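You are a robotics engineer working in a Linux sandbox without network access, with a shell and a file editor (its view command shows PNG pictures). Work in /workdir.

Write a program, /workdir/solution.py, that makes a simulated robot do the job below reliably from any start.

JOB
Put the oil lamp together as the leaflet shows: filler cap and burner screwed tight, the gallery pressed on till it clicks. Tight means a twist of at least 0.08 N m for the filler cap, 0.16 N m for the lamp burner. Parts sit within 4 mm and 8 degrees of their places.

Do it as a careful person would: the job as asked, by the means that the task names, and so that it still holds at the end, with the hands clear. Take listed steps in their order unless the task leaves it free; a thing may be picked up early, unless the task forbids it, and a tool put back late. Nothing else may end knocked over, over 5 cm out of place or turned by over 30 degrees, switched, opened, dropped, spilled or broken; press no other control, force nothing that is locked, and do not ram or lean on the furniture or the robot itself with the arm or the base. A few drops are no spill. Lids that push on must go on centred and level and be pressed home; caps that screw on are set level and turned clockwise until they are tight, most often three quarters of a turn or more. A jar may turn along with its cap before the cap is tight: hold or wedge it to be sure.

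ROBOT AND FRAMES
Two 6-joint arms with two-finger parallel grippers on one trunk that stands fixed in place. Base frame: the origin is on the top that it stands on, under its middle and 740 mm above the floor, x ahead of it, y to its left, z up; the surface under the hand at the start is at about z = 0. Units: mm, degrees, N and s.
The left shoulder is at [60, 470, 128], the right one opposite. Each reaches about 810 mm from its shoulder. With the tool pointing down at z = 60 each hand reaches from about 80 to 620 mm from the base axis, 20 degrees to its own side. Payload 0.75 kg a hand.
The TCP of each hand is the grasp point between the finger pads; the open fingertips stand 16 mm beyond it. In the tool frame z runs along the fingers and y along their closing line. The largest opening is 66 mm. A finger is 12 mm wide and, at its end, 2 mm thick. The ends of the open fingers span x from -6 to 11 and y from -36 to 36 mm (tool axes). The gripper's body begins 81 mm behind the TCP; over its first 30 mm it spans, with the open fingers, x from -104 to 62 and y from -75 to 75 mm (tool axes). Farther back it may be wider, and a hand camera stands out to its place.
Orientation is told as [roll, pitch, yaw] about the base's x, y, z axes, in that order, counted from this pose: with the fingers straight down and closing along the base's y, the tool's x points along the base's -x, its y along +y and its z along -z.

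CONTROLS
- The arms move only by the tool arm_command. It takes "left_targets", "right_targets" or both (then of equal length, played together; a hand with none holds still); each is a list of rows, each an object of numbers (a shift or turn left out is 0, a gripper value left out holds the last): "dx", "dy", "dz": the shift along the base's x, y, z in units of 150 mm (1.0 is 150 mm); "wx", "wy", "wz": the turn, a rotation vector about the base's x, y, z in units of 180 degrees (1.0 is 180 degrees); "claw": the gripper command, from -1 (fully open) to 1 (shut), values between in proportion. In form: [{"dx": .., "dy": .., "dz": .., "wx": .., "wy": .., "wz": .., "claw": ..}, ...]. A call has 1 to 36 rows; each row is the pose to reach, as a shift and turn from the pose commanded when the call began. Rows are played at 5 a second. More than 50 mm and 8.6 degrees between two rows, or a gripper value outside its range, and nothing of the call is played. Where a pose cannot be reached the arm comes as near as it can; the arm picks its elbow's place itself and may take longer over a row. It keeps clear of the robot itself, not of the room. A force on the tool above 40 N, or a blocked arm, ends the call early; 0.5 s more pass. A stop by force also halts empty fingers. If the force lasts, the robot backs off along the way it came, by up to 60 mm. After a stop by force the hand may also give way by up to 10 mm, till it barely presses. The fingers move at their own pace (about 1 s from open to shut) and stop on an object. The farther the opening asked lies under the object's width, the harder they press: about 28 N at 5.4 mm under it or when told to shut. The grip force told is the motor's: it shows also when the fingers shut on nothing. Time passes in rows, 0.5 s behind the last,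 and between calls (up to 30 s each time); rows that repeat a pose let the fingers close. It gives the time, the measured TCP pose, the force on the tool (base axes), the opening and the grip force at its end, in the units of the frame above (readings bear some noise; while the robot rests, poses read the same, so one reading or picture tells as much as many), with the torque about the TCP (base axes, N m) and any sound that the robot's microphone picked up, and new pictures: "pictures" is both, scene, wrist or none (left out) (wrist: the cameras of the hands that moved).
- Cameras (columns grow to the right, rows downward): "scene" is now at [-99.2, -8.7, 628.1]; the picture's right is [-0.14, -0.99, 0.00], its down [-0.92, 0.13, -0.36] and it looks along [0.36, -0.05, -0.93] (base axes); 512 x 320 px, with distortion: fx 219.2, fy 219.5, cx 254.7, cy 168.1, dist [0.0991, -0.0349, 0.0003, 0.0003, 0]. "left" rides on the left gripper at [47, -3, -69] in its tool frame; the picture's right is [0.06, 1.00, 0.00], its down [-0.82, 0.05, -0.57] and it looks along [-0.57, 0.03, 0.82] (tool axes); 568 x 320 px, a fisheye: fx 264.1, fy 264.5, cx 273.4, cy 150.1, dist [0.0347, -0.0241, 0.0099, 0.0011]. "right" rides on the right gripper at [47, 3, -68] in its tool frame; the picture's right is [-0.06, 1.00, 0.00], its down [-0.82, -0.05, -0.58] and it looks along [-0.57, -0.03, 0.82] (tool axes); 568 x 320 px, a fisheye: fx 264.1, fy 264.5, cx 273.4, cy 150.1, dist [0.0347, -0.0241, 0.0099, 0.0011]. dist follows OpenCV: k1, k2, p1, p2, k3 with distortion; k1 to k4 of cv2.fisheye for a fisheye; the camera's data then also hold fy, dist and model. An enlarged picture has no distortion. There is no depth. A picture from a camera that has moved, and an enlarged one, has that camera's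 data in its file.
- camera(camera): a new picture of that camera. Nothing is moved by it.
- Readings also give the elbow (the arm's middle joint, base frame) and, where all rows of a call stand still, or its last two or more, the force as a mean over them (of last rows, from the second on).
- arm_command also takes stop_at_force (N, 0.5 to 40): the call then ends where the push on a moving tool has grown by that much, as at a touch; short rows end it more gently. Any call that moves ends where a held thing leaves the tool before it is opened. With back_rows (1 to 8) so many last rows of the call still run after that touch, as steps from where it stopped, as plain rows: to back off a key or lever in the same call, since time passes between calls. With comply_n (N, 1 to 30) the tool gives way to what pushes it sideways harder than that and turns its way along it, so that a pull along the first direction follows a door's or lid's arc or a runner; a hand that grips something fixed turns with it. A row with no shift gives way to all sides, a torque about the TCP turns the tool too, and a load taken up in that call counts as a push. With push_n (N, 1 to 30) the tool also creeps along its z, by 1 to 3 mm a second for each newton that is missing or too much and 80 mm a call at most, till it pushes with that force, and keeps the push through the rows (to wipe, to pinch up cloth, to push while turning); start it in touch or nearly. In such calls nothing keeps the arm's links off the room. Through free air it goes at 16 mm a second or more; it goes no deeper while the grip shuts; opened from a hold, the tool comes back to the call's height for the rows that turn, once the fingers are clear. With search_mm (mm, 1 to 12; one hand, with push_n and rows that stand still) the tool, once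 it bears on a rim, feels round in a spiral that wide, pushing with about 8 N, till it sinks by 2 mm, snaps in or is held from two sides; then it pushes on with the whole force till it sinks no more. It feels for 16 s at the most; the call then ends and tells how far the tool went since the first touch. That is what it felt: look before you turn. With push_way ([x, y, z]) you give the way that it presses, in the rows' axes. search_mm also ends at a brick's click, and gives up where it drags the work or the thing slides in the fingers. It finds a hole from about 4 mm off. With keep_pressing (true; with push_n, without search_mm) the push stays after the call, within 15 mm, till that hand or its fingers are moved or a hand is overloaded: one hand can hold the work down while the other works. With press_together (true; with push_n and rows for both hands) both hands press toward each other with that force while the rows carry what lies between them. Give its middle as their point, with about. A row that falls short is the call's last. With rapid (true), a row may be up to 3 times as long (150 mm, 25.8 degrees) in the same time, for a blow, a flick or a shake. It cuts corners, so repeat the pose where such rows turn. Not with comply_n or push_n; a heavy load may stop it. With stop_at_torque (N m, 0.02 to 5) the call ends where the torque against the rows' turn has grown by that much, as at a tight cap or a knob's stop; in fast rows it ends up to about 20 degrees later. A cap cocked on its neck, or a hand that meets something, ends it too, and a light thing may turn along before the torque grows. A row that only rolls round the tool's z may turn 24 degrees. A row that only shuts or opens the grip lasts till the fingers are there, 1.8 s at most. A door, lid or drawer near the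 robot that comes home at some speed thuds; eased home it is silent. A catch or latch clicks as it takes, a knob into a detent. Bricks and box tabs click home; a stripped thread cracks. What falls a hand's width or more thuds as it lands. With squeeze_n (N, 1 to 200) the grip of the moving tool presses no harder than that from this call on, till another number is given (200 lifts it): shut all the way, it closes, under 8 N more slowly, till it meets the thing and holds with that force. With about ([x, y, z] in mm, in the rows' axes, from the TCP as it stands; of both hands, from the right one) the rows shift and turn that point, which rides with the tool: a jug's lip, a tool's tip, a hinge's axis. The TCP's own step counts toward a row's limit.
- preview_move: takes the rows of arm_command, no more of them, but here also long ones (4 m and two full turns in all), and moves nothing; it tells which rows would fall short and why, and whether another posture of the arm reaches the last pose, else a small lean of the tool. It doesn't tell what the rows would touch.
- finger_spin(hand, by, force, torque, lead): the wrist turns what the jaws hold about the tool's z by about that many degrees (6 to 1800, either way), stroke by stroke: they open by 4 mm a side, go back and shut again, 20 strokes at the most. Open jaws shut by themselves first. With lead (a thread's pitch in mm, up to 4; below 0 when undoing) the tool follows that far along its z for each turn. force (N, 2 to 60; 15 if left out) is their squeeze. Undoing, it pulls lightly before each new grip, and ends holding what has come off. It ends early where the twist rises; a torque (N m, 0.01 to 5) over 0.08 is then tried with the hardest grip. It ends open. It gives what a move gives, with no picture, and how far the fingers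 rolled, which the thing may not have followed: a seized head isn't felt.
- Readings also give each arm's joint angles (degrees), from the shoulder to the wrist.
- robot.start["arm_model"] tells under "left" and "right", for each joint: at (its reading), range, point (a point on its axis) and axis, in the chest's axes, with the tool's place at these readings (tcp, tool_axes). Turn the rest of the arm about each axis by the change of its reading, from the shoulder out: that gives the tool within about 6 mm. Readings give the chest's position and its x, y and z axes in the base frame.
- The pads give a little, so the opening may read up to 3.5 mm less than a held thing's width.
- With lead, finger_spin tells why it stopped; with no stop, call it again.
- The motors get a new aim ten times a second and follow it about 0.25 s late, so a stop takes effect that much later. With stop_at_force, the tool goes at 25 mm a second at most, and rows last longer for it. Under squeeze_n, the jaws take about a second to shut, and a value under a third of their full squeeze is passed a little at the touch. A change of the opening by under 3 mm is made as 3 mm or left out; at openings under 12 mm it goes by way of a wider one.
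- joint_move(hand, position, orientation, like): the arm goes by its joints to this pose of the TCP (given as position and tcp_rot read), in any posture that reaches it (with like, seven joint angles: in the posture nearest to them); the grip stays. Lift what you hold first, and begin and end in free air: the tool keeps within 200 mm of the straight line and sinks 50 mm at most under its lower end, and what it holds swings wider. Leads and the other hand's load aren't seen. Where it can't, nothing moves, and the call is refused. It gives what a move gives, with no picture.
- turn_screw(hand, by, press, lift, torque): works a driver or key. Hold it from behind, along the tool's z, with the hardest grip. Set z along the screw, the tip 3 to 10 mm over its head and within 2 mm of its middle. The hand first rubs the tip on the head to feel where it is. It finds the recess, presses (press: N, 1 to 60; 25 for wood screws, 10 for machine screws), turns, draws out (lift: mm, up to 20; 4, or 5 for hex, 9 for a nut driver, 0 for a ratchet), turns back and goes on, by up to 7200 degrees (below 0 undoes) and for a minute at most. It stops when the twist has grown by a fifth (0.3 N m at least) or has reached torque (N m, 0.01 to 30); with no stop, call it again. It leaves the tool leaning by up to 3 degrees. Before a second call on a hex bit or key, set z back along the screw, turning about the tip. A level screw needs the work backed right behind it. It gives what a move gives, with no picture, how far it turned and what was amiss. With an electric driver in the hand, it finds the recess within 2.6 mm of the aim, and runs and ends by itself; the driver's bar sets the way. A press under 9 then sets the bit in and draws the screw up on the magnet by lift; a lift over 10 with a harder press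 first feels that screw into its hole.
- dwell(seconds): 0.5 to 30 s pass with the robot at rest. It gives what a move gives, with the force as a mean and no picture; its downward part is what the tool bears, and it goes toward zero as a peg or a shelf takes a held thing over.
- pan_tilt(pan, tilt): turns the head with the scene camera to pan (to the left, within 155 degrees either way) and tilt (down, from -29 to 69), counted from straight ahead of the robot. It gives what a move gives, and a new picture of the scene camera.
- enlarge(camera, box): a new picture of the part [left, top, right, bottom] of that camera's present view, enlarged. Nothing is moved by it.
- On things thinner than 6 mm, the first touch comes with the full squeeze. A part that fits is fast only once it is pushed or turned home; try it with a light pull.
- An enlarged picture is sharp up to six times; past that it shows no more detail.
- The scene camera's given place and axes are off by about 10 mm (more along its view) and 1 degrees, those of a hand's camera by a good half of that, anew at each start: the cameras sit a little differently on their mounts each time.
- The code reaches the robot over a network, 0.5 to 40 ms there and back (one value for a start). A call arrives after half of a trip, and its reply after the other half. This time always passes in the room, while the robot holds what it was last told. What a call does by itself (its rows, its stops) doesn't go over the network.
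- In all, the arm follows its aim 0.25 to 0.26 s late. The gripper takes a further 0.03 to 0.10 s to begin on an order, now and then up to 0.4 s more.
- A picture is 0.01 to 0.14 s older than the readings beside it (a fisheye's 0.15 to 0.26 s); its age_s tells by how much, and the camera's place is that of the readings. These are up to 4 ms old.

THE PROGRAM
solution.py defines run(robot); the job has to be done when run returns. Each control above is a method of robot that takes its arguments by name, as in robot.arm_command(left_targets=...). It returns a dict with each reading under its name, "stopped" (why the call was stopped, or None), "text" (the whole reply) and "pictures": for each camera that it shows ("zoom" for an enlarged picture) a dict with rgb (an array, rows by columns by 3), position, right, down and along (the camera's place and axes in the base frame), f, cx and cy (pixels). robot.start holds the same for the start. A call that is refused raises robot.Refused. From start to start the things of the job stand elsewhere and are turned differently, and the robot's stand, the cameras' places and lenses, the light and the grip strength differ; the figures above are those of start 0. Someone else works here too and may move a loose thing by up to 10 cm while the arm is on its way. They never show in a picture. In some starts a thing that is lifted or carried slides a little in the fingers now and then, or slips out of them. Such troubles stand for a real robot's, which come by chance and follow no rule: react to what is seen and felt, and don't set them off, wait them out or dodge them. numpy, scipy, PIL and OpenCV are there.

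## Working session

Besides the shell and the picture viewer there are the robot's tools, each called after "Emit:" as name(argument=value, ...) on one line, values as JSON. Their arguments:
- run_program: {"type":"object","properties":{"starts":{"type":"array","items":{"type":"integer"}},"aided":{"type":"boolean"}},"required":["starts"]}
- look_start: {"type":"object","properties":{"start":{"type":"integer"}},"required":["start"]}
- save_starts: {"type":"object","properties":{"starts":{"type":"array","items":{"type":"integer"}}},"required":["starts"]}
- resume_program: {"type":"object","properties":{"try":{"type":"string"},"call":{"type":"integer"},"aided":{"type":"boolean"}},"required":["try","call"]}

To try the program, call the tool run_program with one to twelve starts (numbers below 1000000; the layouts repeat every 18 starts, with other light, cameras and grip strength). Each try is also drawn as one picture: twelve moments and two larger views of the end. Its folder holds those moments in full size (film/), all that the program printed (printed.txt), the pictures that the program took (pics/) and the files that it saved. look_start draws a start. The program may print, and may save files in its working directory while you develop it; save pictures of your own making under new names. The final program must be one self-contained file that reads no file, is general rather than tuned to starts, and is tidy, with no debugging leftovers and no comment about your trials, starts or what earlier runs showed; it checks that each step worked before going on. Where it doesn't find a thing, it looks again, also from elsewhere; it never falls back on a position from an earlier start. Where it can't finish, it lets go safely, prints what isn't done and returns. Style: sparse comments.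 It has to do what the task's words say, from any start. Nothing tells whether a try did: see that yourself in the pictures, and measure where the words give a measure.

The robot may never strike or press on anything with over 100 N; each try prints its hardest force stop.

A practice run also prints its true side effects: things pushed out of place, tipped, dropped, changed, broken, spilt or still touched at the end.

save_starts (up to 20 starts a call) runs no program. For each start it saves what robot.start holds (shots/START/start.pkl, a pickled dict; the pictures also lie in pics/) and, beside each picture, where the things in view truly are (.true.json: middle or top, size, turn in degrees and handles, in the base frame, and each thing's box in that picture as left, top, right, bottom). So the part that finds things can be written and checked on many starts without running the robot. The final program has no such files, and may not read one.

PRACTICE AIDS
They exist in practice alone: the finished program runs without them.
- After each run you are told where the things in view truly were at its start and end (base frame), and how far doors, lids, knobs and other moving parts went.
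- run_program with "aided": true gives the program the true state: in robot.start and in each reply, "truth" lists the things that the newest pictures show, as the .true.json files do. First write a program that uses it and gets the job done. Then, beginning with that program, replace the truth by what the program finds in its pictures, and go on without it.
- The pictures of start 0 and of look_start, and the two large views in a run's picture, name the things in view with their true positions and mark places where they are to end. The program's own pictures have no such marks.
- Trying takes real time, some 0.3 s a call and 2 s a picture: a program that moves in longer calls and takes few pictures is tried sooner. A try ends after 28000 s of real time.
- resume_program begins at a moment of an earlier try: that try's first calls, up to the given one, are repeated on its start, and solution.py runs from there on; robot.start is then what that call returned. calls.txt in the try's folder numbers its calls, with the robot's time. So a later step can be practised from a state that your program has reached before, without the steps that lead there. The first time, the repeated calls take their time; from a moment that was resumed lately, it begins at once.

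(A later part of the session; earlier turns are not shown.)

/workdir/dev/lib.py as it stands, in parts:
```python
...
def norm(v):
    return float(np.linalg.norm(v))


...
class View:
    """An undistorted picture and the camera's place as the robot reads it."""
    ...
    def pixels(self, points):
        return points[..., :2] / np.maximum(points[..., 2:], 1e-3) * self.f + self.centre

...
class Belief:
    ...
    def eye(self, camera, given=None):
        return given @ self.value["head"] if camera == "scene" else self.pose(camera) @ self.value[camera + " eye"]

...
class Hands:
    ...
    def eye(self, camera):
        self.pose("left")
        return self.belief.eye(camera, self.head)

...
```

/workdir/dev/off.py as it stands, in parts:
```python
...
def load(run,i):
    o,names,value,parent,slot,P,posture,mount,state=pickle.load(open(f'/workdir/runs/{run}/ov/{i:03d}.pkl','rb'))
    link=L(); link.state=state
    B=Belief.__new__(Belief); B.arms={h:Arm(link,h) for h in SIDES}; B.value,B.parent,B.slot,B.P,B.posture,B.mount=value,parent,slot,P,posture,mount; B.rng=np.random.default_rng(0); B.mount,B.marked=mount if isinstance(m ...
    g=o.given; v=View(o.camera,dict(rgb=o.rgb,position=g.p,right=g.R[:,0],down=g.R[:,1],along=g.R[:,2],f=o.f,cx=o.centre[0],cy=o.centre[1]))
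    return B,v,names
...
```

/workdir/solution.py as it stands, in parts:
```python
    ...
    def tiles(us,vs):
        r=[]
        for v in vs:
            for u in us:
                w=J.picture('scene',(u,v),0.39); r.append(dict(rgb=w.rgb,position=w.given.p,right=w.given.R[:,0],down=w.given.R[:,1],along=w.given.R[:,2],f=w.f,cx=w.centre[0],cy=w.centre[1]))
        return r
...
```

Emit:
run_program(starts=[27,28,29,30,31,32,33,34,35], aided=true)

```text
start 27: the program ran to its end; ended at 7 s after 9 calls; force stops 0; side effects: none; picture: runs/037_start27/film.png
truly, at the start (base frame, mm): iron lamp stand middle [456.0, 51.0, 13.0], turned -98.0 degrees; brass lamp font middle [299.0, 259.0, 30.0], turned -83.0 degrees; shade ring middle [466.0, 321.0, 6.0], turned -11.0 degrees; round wick middle [225.0, -222.0, 13.0], turned -151.0 degrees; flame spreader middle [312.0, 113.0, 16.0], turned 122.0 degrees; glass chimney middle [422.0, -143.0, 75.0], turned 9.0 degrees; green lamp shade middle [452.0, -273.0, 44.0], turned 106.0 degrees; filler cap middle [215.0, 70.0, 8.0], turned 150.0 degrees; lamp burner middle [338.0, -82.0, 14.0], turned 50.0 degrees; chimney gallery middle [290.0, 10.0, 14.0], turned 142.0 degrees; drilled block middle [483.0, 180.0, 10.0], turned -90.0 degrees; oil lamp leaflet middle [662.0, 320.0, 133.0], turned -90.0 degrees
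truly, at the end (base frame, mm): iron lamp stand middle [456.0, 51.0, 13.0], turned -98.0 degrees; brass lamp font middle [299.0, 259.0, 30.0], turned -83.0 degrees; shade ring middle [466.0, 321.0, 6.0], turned -11.0 degrees; round wick middle [225.0, -222.0, 13.0], turned -151.0 degrees; flame spreader middle [312.0, 113.0, 16.0], turned 122.0 degrees; glass chimney middle [422.0, -143.0, 75.0], turned 9.0 degrees; green lamp shade middle [452.0, -273.0, 44.0], turned 106.0 degrees; filler cap middle [215.0, 70.0, 8.0], turned 150.0 degrees; lamp burner middle [338.0, -82.0, 14.0], turned 50.0 degrees; chimney gallery middle [290.0, 10.0, 14.0], turned 142.0 degrees
[-98.7  -0.  628. ]

start 28: the program ran to its end; ended at 7 s after 9 calls; force stops 0; side effects: none; picture: runs/037_start28/film.png
truly, at the start (base frame, mm): iron lamp stand middle [313.0, 0.0, 13.0], turned -90.0 degrees; brass lamp font middle [102.0, 207.0, 30.0], turned 179.0 degrees; shade ring middle [270.0, 253.0, 6.0], turned 12.0 degrees; round wick middle [172.0, 66.0, 13.0], turned 39.0 degrees; flame spreader middle [430.0, -63.0, 16.0], turned 136.0 degrees; glass chimney middle [512.0, -79.0, 75.0], turned 130.0 degrees; green lamp shade middle [358.0, -221.0, 44.0], turned 89.0 degrees; filler cap middle [188.0, -2.0, 8.0], turned 23.0 degrees; lamp burner middle [131.0, -242.0, 14.0], turned -101.0 degrees; chimney gallery middle [139.0, -81.0, 14.0], turned 13.0 degrees; drilled block middle [433.0, 130.0, 10.0], turned -90.0 degrees; oil lamp leaflet middle [583.0, 286.0, 133.0], turned -88.0 degrees
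truly, at the end (base frame, mm): iron lamp stand middle [313.0, 0.0, 13.0], turned -90.0 degrees; brass lamp font middle [102.0, 207.0, 30.0], turned 179.0 degrees; shade ring middle [270.0, 253.0, 6.0], turned 12.0 degrees; round wick middle [172.0, 66.0, 13.0], turned 39.0 degrees; flame spreader middle [430.0, -63.0, 16.0], turned 136.0 degrees; glass chimney middle [512.0, -79.0, 75.0], turned 130.0 degrees; green lamp shade middle [358.0, -221.0, 44.0], turned 89.0 degrees; filler cap middle [188.0, -2.0, 8.0], turned 23.0 degrees; lamp burner middle [131.0, -242.0, 14.0], turned -101.0 degrees; chimney gallery middle [139.0, -81.0, 14.0], turned 13.0 degrees; oil lamp leaflet middle [583.0, 286.0, 133.0], turned -88.0 degrees
[-98.7   0.  628. ]

start 29: the program ran to its end; ended at 7 s after 9 calls; force stops 0; side effects: none; picture: runs/037_start29/film.png
truly, at the start (base frame, mm): iron lamp stand middle [374.0, -63.0, 13.0], turned -89.0 degrees; brass lamp font middle [301.0, 133.0, 30.0], turned -86.0 degrees; shade ring middle [460.0, 227.0, 6.0], turned -81.0 degrees; round wick middle [462.0, -214.0, 13.0], turned 17.0 degrees; flame spreader middle [188.0, -85.0, 16.0], turned -172.0 degrees; glass chimney middle [579.0, -85.0, 75.0], turned 8.0 degrees; green lamp shade middle [402.0, -330.0, 44.0], turned 62.0 degrees; filler cap middle [233.0, 22.0, 8.0], turned -135.0 degrees; lamp burner middle [73.0, -149.0, 14.0], turned -72.0 degrees; chimney gallery middle [233.0, -227.0, 14.0], turned 165.0 degrees; drilled block middle [483.0, 80.0, 10.0], turned -90.0 degrees; oil lamp leaflet middle [656.0, 194.0, 133.0], turned -93.0 degrees
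truly, at the end (base frame, mm): iron lamp stand middle [374.0, -63.0, 13.0], turned -89.0 degrees; brass lamp font middle [301.0, 133.0, 30.0], turned -86.0 degrees; shade ring middle [460.0, 227.0, 6.0], turned -81.0 degrees; round wick middle [462.0, -214.0, 13.0], turned 17.0 degrees; flame spreader middle [188.0, -85.0, 16.0], turned -172.0 degrees; glass chimney middle [579.0, -85.0, 75.0], turned 8.0 degrees; green lamp shade middle [402.0, -330.0, 44.0], turned 62.0 degrees; filler cap middle [233.0, 22.0, 8.0], turned -135.0 degrees; lamp burner middle [73.0, -149.0, 14.0], turned -72.0 degrees; chimney gallery middle [233.0, -227.0, 14.0], turned 165.0 degrees
[-98.7   0.1 628. ]

start 30: the program ran to its end; ended at 7 s after 9 calls; force stops 0; side effects: none; picture: runs/037_start30/film.png
truly, at the start (base frame, mm): iron lamp stand middle [339.0, -66.0, 13.0], turned -87.0 degrees; brass lamp font middle [252.0, 219.0, 30.0], turned 79.0 degrees; shade ring middle [428.0, 209.0, 6.0], turned -83.0 degrees; round wick middle [170.0, -211.0, 13.0], turned -173.0 degrees; flame spreader middle [127.0, 2.0, 16.0], turned -82.0 degrees; glass chimney middle [388.0, -389.0, 75.0], turned -26.0 degrees; green lamp shade middle [603.0, -218.0, 44.0], turned 160.0 degrees; filler cap middle [349.0, -281.0, 8.0], turned -102.0 degrees; lamp burner middle [508.0, -53.0, 14.0], turned 73.0 degrees; chimney gallery middle [211.0, -295.0, 14.0], turned 140.0 degrees; drilled block middle [483.0, 80.0, 10.0], turned -90.0 degrees; oil lamp leaflet middle [659.0, 172.0, 133.0], turned -91.0 degrees
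truly, at the end (base frame, mm): iron lamp stand middle [339.0, -66.0, 13.0], turned -87.0 degrees; brass lamp font middle [252.0, 219.0, 30.0], turned 79.0 degrees; shade ring middle [428.0, 209.0, 6.0], turned -83.0 degrees; round wick middle [170.0, -211.0, 13.0], turned -173.0 degrees; flame spreader middle [127.0, 2.0, 16.0], turned -82.0 degrees; glass chimney middle [388.0, -389.0, 75.0], turned -26.0 degrees; green lamp shade middle [603.0, -218.0, 44.0], turned 160.0 degrees; filler cap middle [349.0, -281.0, 8.0], turned -102.0 degrees; lamp burner middle [508.0, -53.0, 14.0], turned 73.0 degrees; chimney gallery middle [211.0, -295.0, 14.0], turned 140.0 degrees
[-98.5  -0.  628.2]

start 31: the program ran to its end; ended at 7 s after 9 calls; force stops 0; side effects: none; picture: runs/037_start31/film.png
truly, at the start (base frame, mm): iron lamp stand middle [363.0, 50.0, 13.0], turned -90.0 degrees; brass lamp font middle [150.0, 267.0, 30.0], turned -130.0 degrees; shade ring middle [365.0, 310.0, 6.0], turned -102.0 degrees; round wick middle [261.0, -88.0, 13.0], turned -75.0 degrees; flame spreader middle [496.0, 84.0, 16.0], turned -161.0 degrees; glass chimney middle [433.0, -99.0, 75.0], turned -22.0 degrees; green lamp shade middle [190.0, -243.0, 44.0], turned 121.0 degrees; filler cap middle [328.0, 201.0, 8.0], turned 93.0 degrees; lamp burner middle [582.0, -30.0, 14.0], turned 38.0 degrees; chimney gallery middle [406.0, -260.0, 14.0], turned -47.0 degrees; drilled block middle [483.0, 180.0, 10.0], turned -90.0 degrees; oil lamp leaflet middle [662.0, 320.0, 133.0], turned -90.0 degrees
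truly, at the end (base frame, mm): iron lamp stand middle [363.0, 50.0, 13.0], turned -90.0 degrees; brass lamp font middle [150.0, 267.0, 30.0], turned -130.0 degrees; shade ring middle [365.0, 310.0, 6.0], turned -102.0 degrees; round wick middle [261.0, -88.0, 13.0], turned -75.0 degrees; flame spreader middle [496.0, 84.0, 16.0], turned -161.0 degrees; glass chimney middle [433.0, -99.0, 75.0], turned -22.0 degrees; green lamp shade middle [190.0, -243.0, 44.0], turned 121.0 degrees; filler cap middle [328.0, 201.0, 8.0], turned 93.0 degrees; lamp burner middle [582.0, -30.0, 14.0], turned 38.0 degrees; chimney gallery middle [406.0, -260.0, 14.0], turned -47.0 degrees
[-98.5   0.  628.2]

start 32: the program ran to its end; ended at 7 s after 9 calls; force stops 0; side effects: none; picture: runs/037_start32/film.png
truly, at the start (base frame, mm): iron lamp stand middle [326.0, 1.0, 13.0], turned -87.0 degrees; brass lamp font middle [206.0, 294.0, 30.0], turned -104.0 degrees; shade ring middle [409.0, 306.0, 6.0], turned -95.0 degrees; round wick middle [221.0, -114.0, 13.0], turned 26.0 degrees; flame spreader middle [589.0, -72.0, 16.0], turned 17.0 degrees; glass chimney middle [476.0, -33.0, 75.0], turned -139.0 degrees; green lamp shade middle [375.0, -239.0, 44.0], turned -44.0 degrees; filler cap middle [164.0, 66.0, 8.0], turned 124.0 degrees; lamp burner middle [123.0, -142.0, 14.0], turned -73.0 degrees; chimney gallery middle [103.0, -238.0, 14.0], turned 153.0 degrees; drilled block middle [433.0, 130.0, 10.0], turned -90.0 degrees; oil lamp leaflet middle [610.0, 263.0, 133.0], turned -88.0 degrees
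truly, at the end (base frame, mm): iron lamp stand middle [326.0, 1.0, 13.0], turned -87.0 degrees; brass lamp font middle [206.0, 294.0, 30.0], turned -104.0 degrees; shade ring middle [409.0, 306.0, 6.0], turned -95.0 degrees; round wick middle [221.0, -114.0, 13.0], turned 26.0 degrees; flame spreader middle [589.0, -72.0, 16.0], turned 17.0 degrees; glass chimney middle [476.0, -33.0, 75.0], turned -139.0 degrees; green lamp shade middle [375.0, -239.0, 44.0], turned -44.0 degrees; filler cap middle [164.0, 66.0, 8.0], turned 124.0 degrees; lamp burner middle [123.0, -142.0, 14.0], turned -73.0 degrees; chimney gallery middle [103.0, -238.0, 14.0], turned 153.0 degrees
[-98.5  -0.1 628.2]

start 33: the program ran to its end; ended at 12 s after 19 calls; force stops 0; side effects: none; picture: runs/037_start33/film.png
truly, at the start (base frame, mm): iron lamp stand middle [175.0, 4.0, 13.0], turned -79.0 degrees; brass lamp font middle [145.0, 247.0, 30.0], turned -91.0 degrees; shade ring middle [308.0, 262.0, 6.0], turned -91.0 degrees; round wick middle [342.0, 54.0, 13.0], turned 119.0 degrees; flame spreader middle [245.0, -170.0, 16.0], turned -65.0 degrees; glass chimney middle [453.0, 28.0, 75.0], turned -69.0 degrees; green lamp shade middle [344.0, -288.0, 44.0], turned 65.0 degrees; filler cap middle [-22.0, -92.0, 8.0], turned 74.0 degrees; lamp burner middle [143.0, -246.0, 14.0], turned -142.0 degrees; chimney gallery middle [409.0, -106.0, 14.0], turned 102.0 degrees; drilled block middle [333.0, 130.0, 10.0], turned -90.0 degrees; oil lamp leaflet middle [501.0, 321.0, 133.0], turned -91.0 degrees
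truly, at the end (base frame, mm): iron lamp stand middle [175.0, 4.0, 13.0], turned -79.0 degrees; brass lamp font middle [145.0, 247.0, 30.0], turned -91.0 degrees; shade ring middle [308.0, 262.0, 6.0], turned -91.0 degrees; round wick middle [342.0, 54.0, 13.0], turned 119.0 degrees; flame spreader middle [245.0, -170.0, 16.0], turned -65.0 degrees; glass chimney middle [453.0, 28.0, 75.0], turned -69.0 degrees; green lamp shade middle [344.0, -288.0, 44.0], turned 65.0 degrees; lamp burner middle [143.0, -246.0, 14.0], turned -142.0 degrees; chimney gallery middle [409.0, -106.0, 14.0], turned 102.0 degrees; oil lamp leaflet middle [501.0, 321.0, 133.0], turned -91.0 degrees; drilled block middle [333.0, 130.0, 10.0], turned -90.0 degrees
[-144.1   59.3  628.1]

start 34: the program ran to its end; ended at 12 s after 19 calls; force stops 0; side effects: none; picture: runs/037_start34/film.png
truly, at the start (base frame, mm): iron lamp stand middle [176.0, -17.0, 13.0], turned -167.0 degrees; brass lamp font middle [55.0, 244.0, 30.0], turned -60.0 degrees; shade ring middle [246.0, 265.0, 6.0], turned -103.0 degrees; round wick middle [302.0, -65.0, 13.0], turned -76.0 degrees; flame spreader middle [368.0, -153.0, 16.0], turned -103.0 degrees; glass chimney middle [450.0, -96.0, 75.0], turned -28.0 degrees; green lamp shade middle [261.0, -297.0, 44.0], turned -54.0 degrees; filler cap middle [-80.0, -142.0, 8.0], turned -90.0 degrees; lamp burner middle [20.0, -118.0, 34.0], turned -120.0 degrees; chimney gallery middle [110.0, -273.0, 14.0], turned 79.0 degrees; drilled block middle [333.0, 80.0, 10.0], turned -90.0 degrees; oil lamp leaflet middle [485.0, 253.0, 133.0], turned -90.0 degrees
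truly, at the end (base frame, mm): iron lamp stand middle [176.0, -17.0, 13.0], turned -167.0 degrees; brass lamp font middle [55.0, 244.0, 30.0], turned -60.0 degrees; shade ring middle [246.0, 265.0, 6.0], turned -103.0 degrees; round wick middle [302.0, -65.0, 13.0], turned -76.0 degrees; flame spreader middle [368.0, -153.0, 16.0], turned -103.0 degrees; glass chimney middle [450.0, -96.0, 75.0], turned -28.0 degrees; green lamp shade middle [261.0, -297.0, 44.0], turned -54.0 degrees; lamp burner middle [20.0, -118.0, 34.0], turned -120.0 degrees; chimney gallery middle [110.0, -273.0, 14.0], turned 79.0 degrees; oil lamp leaflet middle [485.0, 253.0, 133.0], turned -90.0 degrees
[-144.    59.4  628.2]

start 35: the program ran to its end; ended at 7 s after 9 calls; force stops 0; side effects: none; picture: runs/037_start35/film.png
truly, at the start (base frame, mm): iron lamp stand middle [259.0, 116.0, 13.0], turned -93.0 degrees; brass lamp font middle [186.0, 299.0, 30.0], turned 107.0 degrees; shade ring middle [364.0, 352.0, 6.0], turned -91.0 degrees; round wick middle [65.0, 143.0, 13.0], turned 134.0 degrees; flame spreader middle [524.0, 71.0, 16.0], turned -133.0 degrees; glass chimney middle [419.0, 109.0, 75.0], turned -30.0 degrees; green lamp shade middle [403.0, -163.0, 44.0], turned -1.0 degrees; filler cap middle [142.0, -140.0, 8.0], turned -166.0 degrees; lamp burner middle [230.0, -59.0, 14.0], turned 65.0 degrees; chimney gallery middle [181.0, -224.0, 14.0], turned 50.0 degrees; drilled block middle [383.0, 230.0, 10.0], turned -90.0 degrees; oil lamp leaflet middle [545.0, 374.0, 133.0], turned -89.0 degrees
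truly, at the end (base frame, mm): iron lamp stand middle [259.0, 116.0, 13.0], turned -93.0 degrees; brass lamp font middle [186.0, 299.0, 30.0], turned 107.0 degrees; shade ring middle [364.0, 352.0, 6.0], turned -91.0 degrees; round wick middle [65.0, 143.0, 13.0], turned 134.0 degrees; flame spreader middle [524.0, 71.0, 16.0], turned -133.0 degrees; glass chimney middle [419.0, 109.0, 75.0], turned -30.0 degrees; green lamp shade middle [403.0, -163.0, 44.0], turned -1.0 degrees; filler cap middle [142.0, -140.0, 8.0], turned -166.0 degrees; lamp burner middle [230.0, -59.0, 14.0], turned 65.0 degrees; chimney gallery middle [181.0, -224.0, 14.0], turned 50.0 degrees; oil lamp leaflet middle [545.0, 374.0, 133.0], turned -89.0 degrees; drilled block middle [383.0, 230.0, 10.0], turned -90.0 degrees
[-98.4  -0.1 628.2]
```

```bash
cd /workdir
python3 - <<'E'
import pickle,numpy as np,cv2
out,T,st=pickle.load(open('runs/036_start20/tiles.pkl','rb'))
for pan in out:
  for d in out[pan]: print(pan,d['rgb'].shape,np.round(d['along'],3),np.round(d['right'],3),round(d['f'],1),round(d['cx'],1),round(d['cy'],1),d['rgb'].mean((0,1)).round())
ims=[d['rgb'][...,::-1] for d in out[0]]
a=np.vstack([np.hstack(ims[j:j+2]) for j in (0,2,4)])
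cv2.imwrite('pics/a.png',a)
E
```

```text
0 (320, 512, 3) [ 0.364  0.    -0.932] [ 0.001 -1.     0.   ] 650.7 498.8 416.0 [155. 143. 125.]
0 (320, 512, 3) [ 0.364  0.    -0.932] [ 0.001 -1.     0.   ] 651.5 13.0 416.5 [95. 89. 69.]
0 (320, 512, 3) [ 0.364  0.    -0.932] [ 0.001 -1.     0.   ] 656.0 498.9 192.6 [118. 102.  78.]
0 (320, 512, 3) [ 0.364  0.    -0.932] [ 0.001 -1.     0.   ] 656.9 12.9 192.7 [101.  90.  70.]
0 (320, 512, 3) [ 0.364  0.    -0.932] [ 0.001 -1.     0.   ] 652.0 498.8 -79.2 [132. 118. 100.]
0 (320, 512, 3) [ 0.364  0.    -0.932] [ 0.001 -1.     0.   ] 652.8 13.0 -79.4 [104.  91.  75.]
-75 (320, 512, 3) [ 0.094 -0.351 -0.931] [-0.966 -0.26   0.   ] 656.0 498.9 192.6 [105.  94.  73.]
-75 (320, 512, 3) [ 0.094 -0.351 -0.931] [-0.966 -0.26   0.   ] 656.9 12.9 192.7 [142. 130. 113.]
-75 (320, 512, 3) [ 0.094 -0.351 -0.931] [-0.966 -0.26   0.   ] 652.0 498.8 -79.2 [104.  91.  75.]
-75 (320, 512, 3) [ 0.094 -0.351 -0.931] [-0.966 -0.26   0.   ] 652.8 13.0 -79.4 [125. 113.  96.]
75 (320, 512, 3) [ 0.094  0.35  -0.932] [ 0.966 -0.258  0.   ] 656.0 498.9 192.6 [140. 127. 109.]
75 (320, 512, 3) [ 0.094  0.35  -0.932] [ 0.966 -0.258  0.   ] 656.9 12.9 192.7 [133. 117.  92.]
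75 (320, 512, 3) [ 0.094  0.35  -0.932] [ 0.966 -0.258  0.   ] 652.0 498.8 -79.2 [134. 122. 104.]
75 (320, 512, 3) [ 0.094  0.35  -0.932] [ 0.966 -0.258 -0.   ] 652.8 13.0 -79.4 [113. 100.  84.]
```

View /workdir/pics/a.png

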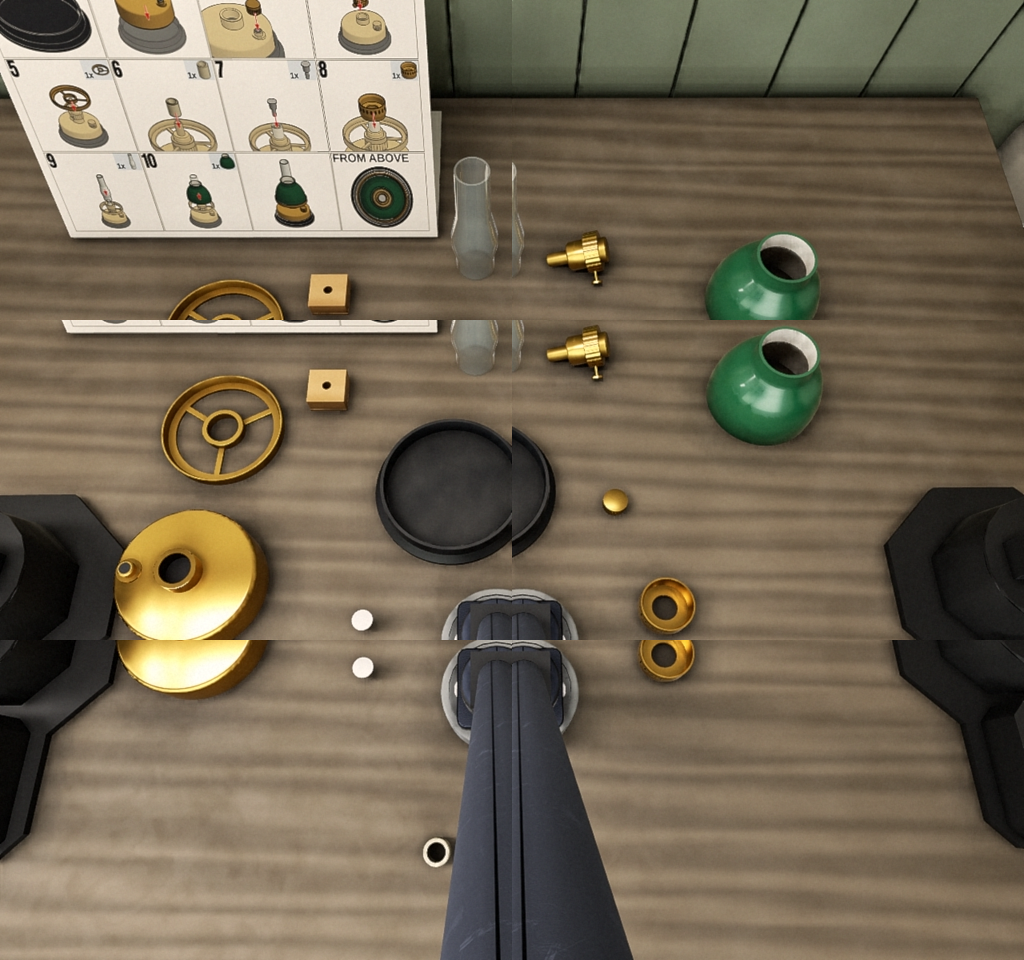

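```bash
cd /workdir && cat > dev/det0.py <<'E'
import sys,glob; sys.path.insert(0,'/workdir/dev')
from harness import *
def stitch(tiles,f=640):
    low=np.min([-t.centre/t.f for t in tiles],0); high=np.max([(t.size-1-t.centre)/t.f for t in tiles],0)
    size=((high-low)*f).astype(int); rgb=np.zeros((size[1],size[0],3),np.uint8)
    for t in tiles:
        k=f/t.f; M=np.c_[k*np.eye(2),-low*f-k*t.centre]
        cv2.warpAffine(t.rgb,M,tuple(size),rgb,borderMode=cv2.BORDER_TRANSPARENT)
    g=tiles[0].given
    return View('scene',dict(rgb=rgb,position=g.p,right=g.R[:,0],down=g.R[:,1],along=g.R[:,2],f=f,cx=-low[0]*f,cy=-low[1]*f))
def get(i,pan=0):
    out,T,st=pickle.load(open(glob.glob(f'/workdir/runs/03[67]_start{i}/tiles.pkl')[0],'rb'))
    return stitch([View('scene',d) for d in out[pan]]),T,st
if __name__=='__main__':
    rows=[]
    for i in map(int,sys.argv[1:]):
        v,T,st=get(i)
        lg=np.log(cv2.GaussianBlur(v.rgb.astype(np.float32),(0,0),1.0)+8)
        F=np.dstack([lg.mean(2),lg[...,0]-lg[...,2],2*lg[...,1]-lg[...,0]-lg[...,2]])
        med=np.median(F[250:650,200:800].reshape(-1,3),0); print(i,med.round(2).tolist()); F=F-med
        ims=[v.rgb[...,::-1]]+[cv2.cvtColor(np.clip(128+F[...,k]*g,0,255).astype(np.uint8),cv2.COLOR_GRAY2BGR) for k,g in ((1,300),(2,400))]
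        rows.append(np.hstack([cv2.resize(m,(600,530),interpolation=cv2.INTER_AREA) for m in ims]))
    cv2.imwrite('/workdir/pics/a.png',np.vstack(rows))
E
python3 dev/det0.py 21 27 33
```

```text
21 [4.909999847412109, 0.20999999344348907, 0.05999999865889549]
27 [4.760000228881836, 0.1899999976158142, 0.05999999865889549]
33 [4.800000190734863, 0.3100000023841858, 0.10000000149011612]
```

View /workdir/pics/a.png

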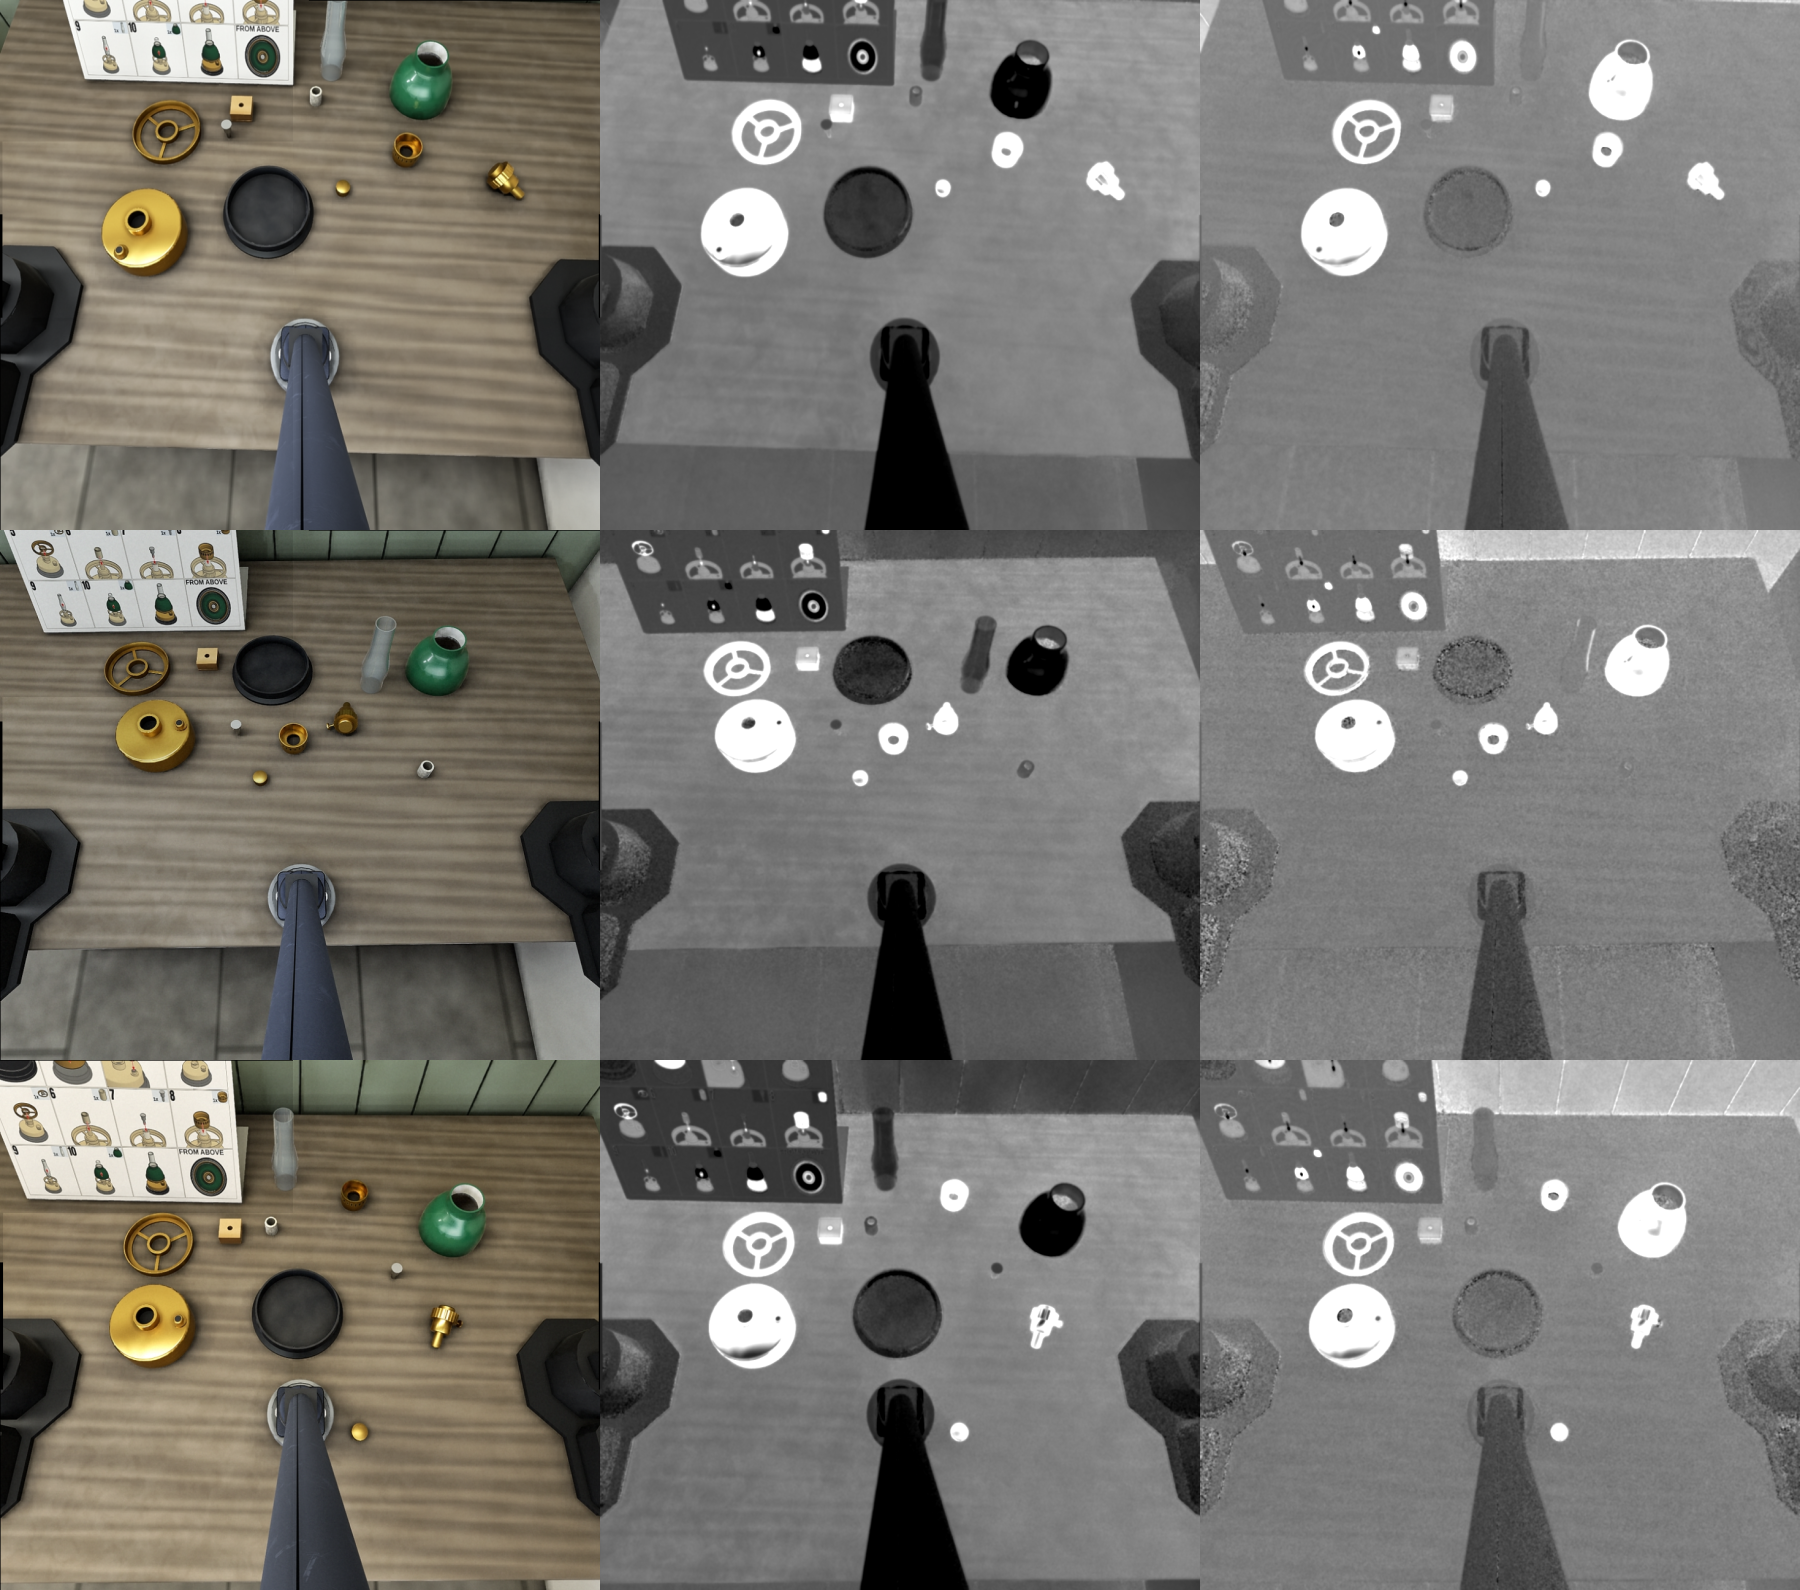

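```bash
cd /workdir && cat > dev/det1.py <<'E'
from det0 import *
np.set_printoptions(precision=2)
S={}
for i in range(18,36):
    v,T,st=get(i)
    lg=np.log(cv2.GaussianBlur(v.rgb.astype(np.float32),(0,0),0.8)+8)
    F=np.dstack([lg.mean(2),lg[...,0]-lg[...,2],2*lg[...,1]-lg[...,0]-lg[...,2]])
    med=np.median(F[250:650,200:800].reshape(-1,3),0); F=F-med
    sd=np.percentile(np.abs(F[520:640,200:400]).reshape(-1,3),90,axis=0)
    line=f'{i} {med.astype(float)} sd{sd.astype(float)}'
    for n,t in T.items():
        if n in('leaflet',): continue
        c=np.array(t['centre']); r=t['size'][0]/2
        u=v.pixels(v.given.inv@c); R=int(r*v.f/norm(c-v.given.p)*1.0+22)
        x,y=map(int,u); W=F[max(0,y-R):y+R,max(0,x-R):x+R].reshape(-1,3)
        if n in('wick','spreader','chimney'): m=W[:,1]<-.07
        elif n=='stand': m=W[:,0]<-.6
        elif n=='shade': m=W[:,2]>.25
        else: m=W[:,1]>.2
        if m.sum()>5: S.setdefault(n,[]).append(np.r_[np.median(W[m],0),m.sum()])
    print(line)
for n,a in S.items():
    a=np.array(a); print(n,len(a),'min',a.min(0),'med',np.median(a,0),'max',a.max(0))
E
cd dev && python3 det1.py
```

```text
18 [4.83 0.26 0.05] sd[0.23 0.05 0.02]
19 [4.8  0.19 0.1 ] sd[0.57 0.29 0.16]
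20 [4.73 0.33 0.06] sd[0.27 0.06 0.03]
21 [4.91 0.21 0.06] sd[0.21 0.04 0.01]
22 [4.83 0.3  0.07] sd[0.25 0.06 0.02]
23 [4.89 0.17 0.09] sd[0.46 0.11 0.02]
24 [4.83 0.31 0.07] sd[0.24 0.07 0.02]
25 [4.77 0.22 0.04] sd[0.25 0.05 0.02]
26 [4.92 0.27 0.1 ] sd[0.22 0.06 0.02]
27 [4.76 0.19 0.06] sd[0.23 0.06 0.02]
28 [4.8  0.29 0.09] sd[0.72 0.31 0.08]
29 [4.95 0.12 0.09] sd[0.22 0.06 0.02]
30 [4.92 0.29 0.06] sd[0.21 0.06 0.02]
31 [4.92 0.28 0.08] sd[0.23 0.07 0.03]
32 [4.91 0.21 0.07] sd[0.25 0.06 0.02]
33 [4.8  0.31 0.1 ] sd[0.27 0.06 0.02]
34 [4.85 0.24 0.1 ] sd[0.72 0.82 0.55]
35 [4.84 0.17 0.05] sd[0.26 0.06 0.02]
stand 18 min [   -1.12    -0.28    -0.07 10837.  ] med [   -0.85    -0.26    -0.06 13375.5 ] max [   -0.8     -0.24    -0.05 16305.  ]
font 18 min [   -0.04     0.63     0.52 10921.  ] med [    0.09     0.74     0.55 12428.  ] max [    0.13     0.78     0.57 13821.  ]
ring 18 min [  -0.65    0.65    0.36 4535.  ] med [  -0.51    0.74    0.42 5387.  ] max [  -0.15    0.79    0.45 6890.  ]
wick 18 min [ -0.14  -0.47  -0.15 224.  ] med [  0.21  -0.14  -0.01 444.  ] max [   0.26   -0.1     0.02 1647.  ]
spreader 18 min [ -0.29  -0.26  -0.06 143.  ] med [  0.36  -0.2   -0.02 249.  ] max [   0.77   -0.15    0.13 1092.  ]
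chimney 18 min [   0.01   -0.29   -0.06 2840.  ] med [   0.1    -0.24   -0.   3202.5 ] max [   0.19   -0.17    0.02 4222.  ]
shade 18 min [  -0.64   -0.58    0.92 6194.  ] med [  -0.54   -0.55    0.96 7677.  ] max [  -0.42   -0.53    1.02 9091.  ]
cap 18 min [ -0.64   0.51   0.37 316.  ] med [ -0.23   0.66   0.43 500.  ] max [  0.06   0.83   0.54 774.  ]
burner 18 min [  -0.81    0.53    0.37 1147.  ] med [  -0.41    0.73    0.47 1896.  ] max [  -0.19    1.04    0.63 2147.  ]
gallery 18 min [  -1.14    0.86    0.47 1708.  ] med [  -0.77    1.03    0.54 2133.  ] max [  -0.31    1.21    0.6  2614.  ]
block 18 min [ -0.29   0.26   0.14 883.  ] med [   0.2     0.29    0.16 1364.5 ] max [   0.41    0.34    0.19 1637.  ]
```

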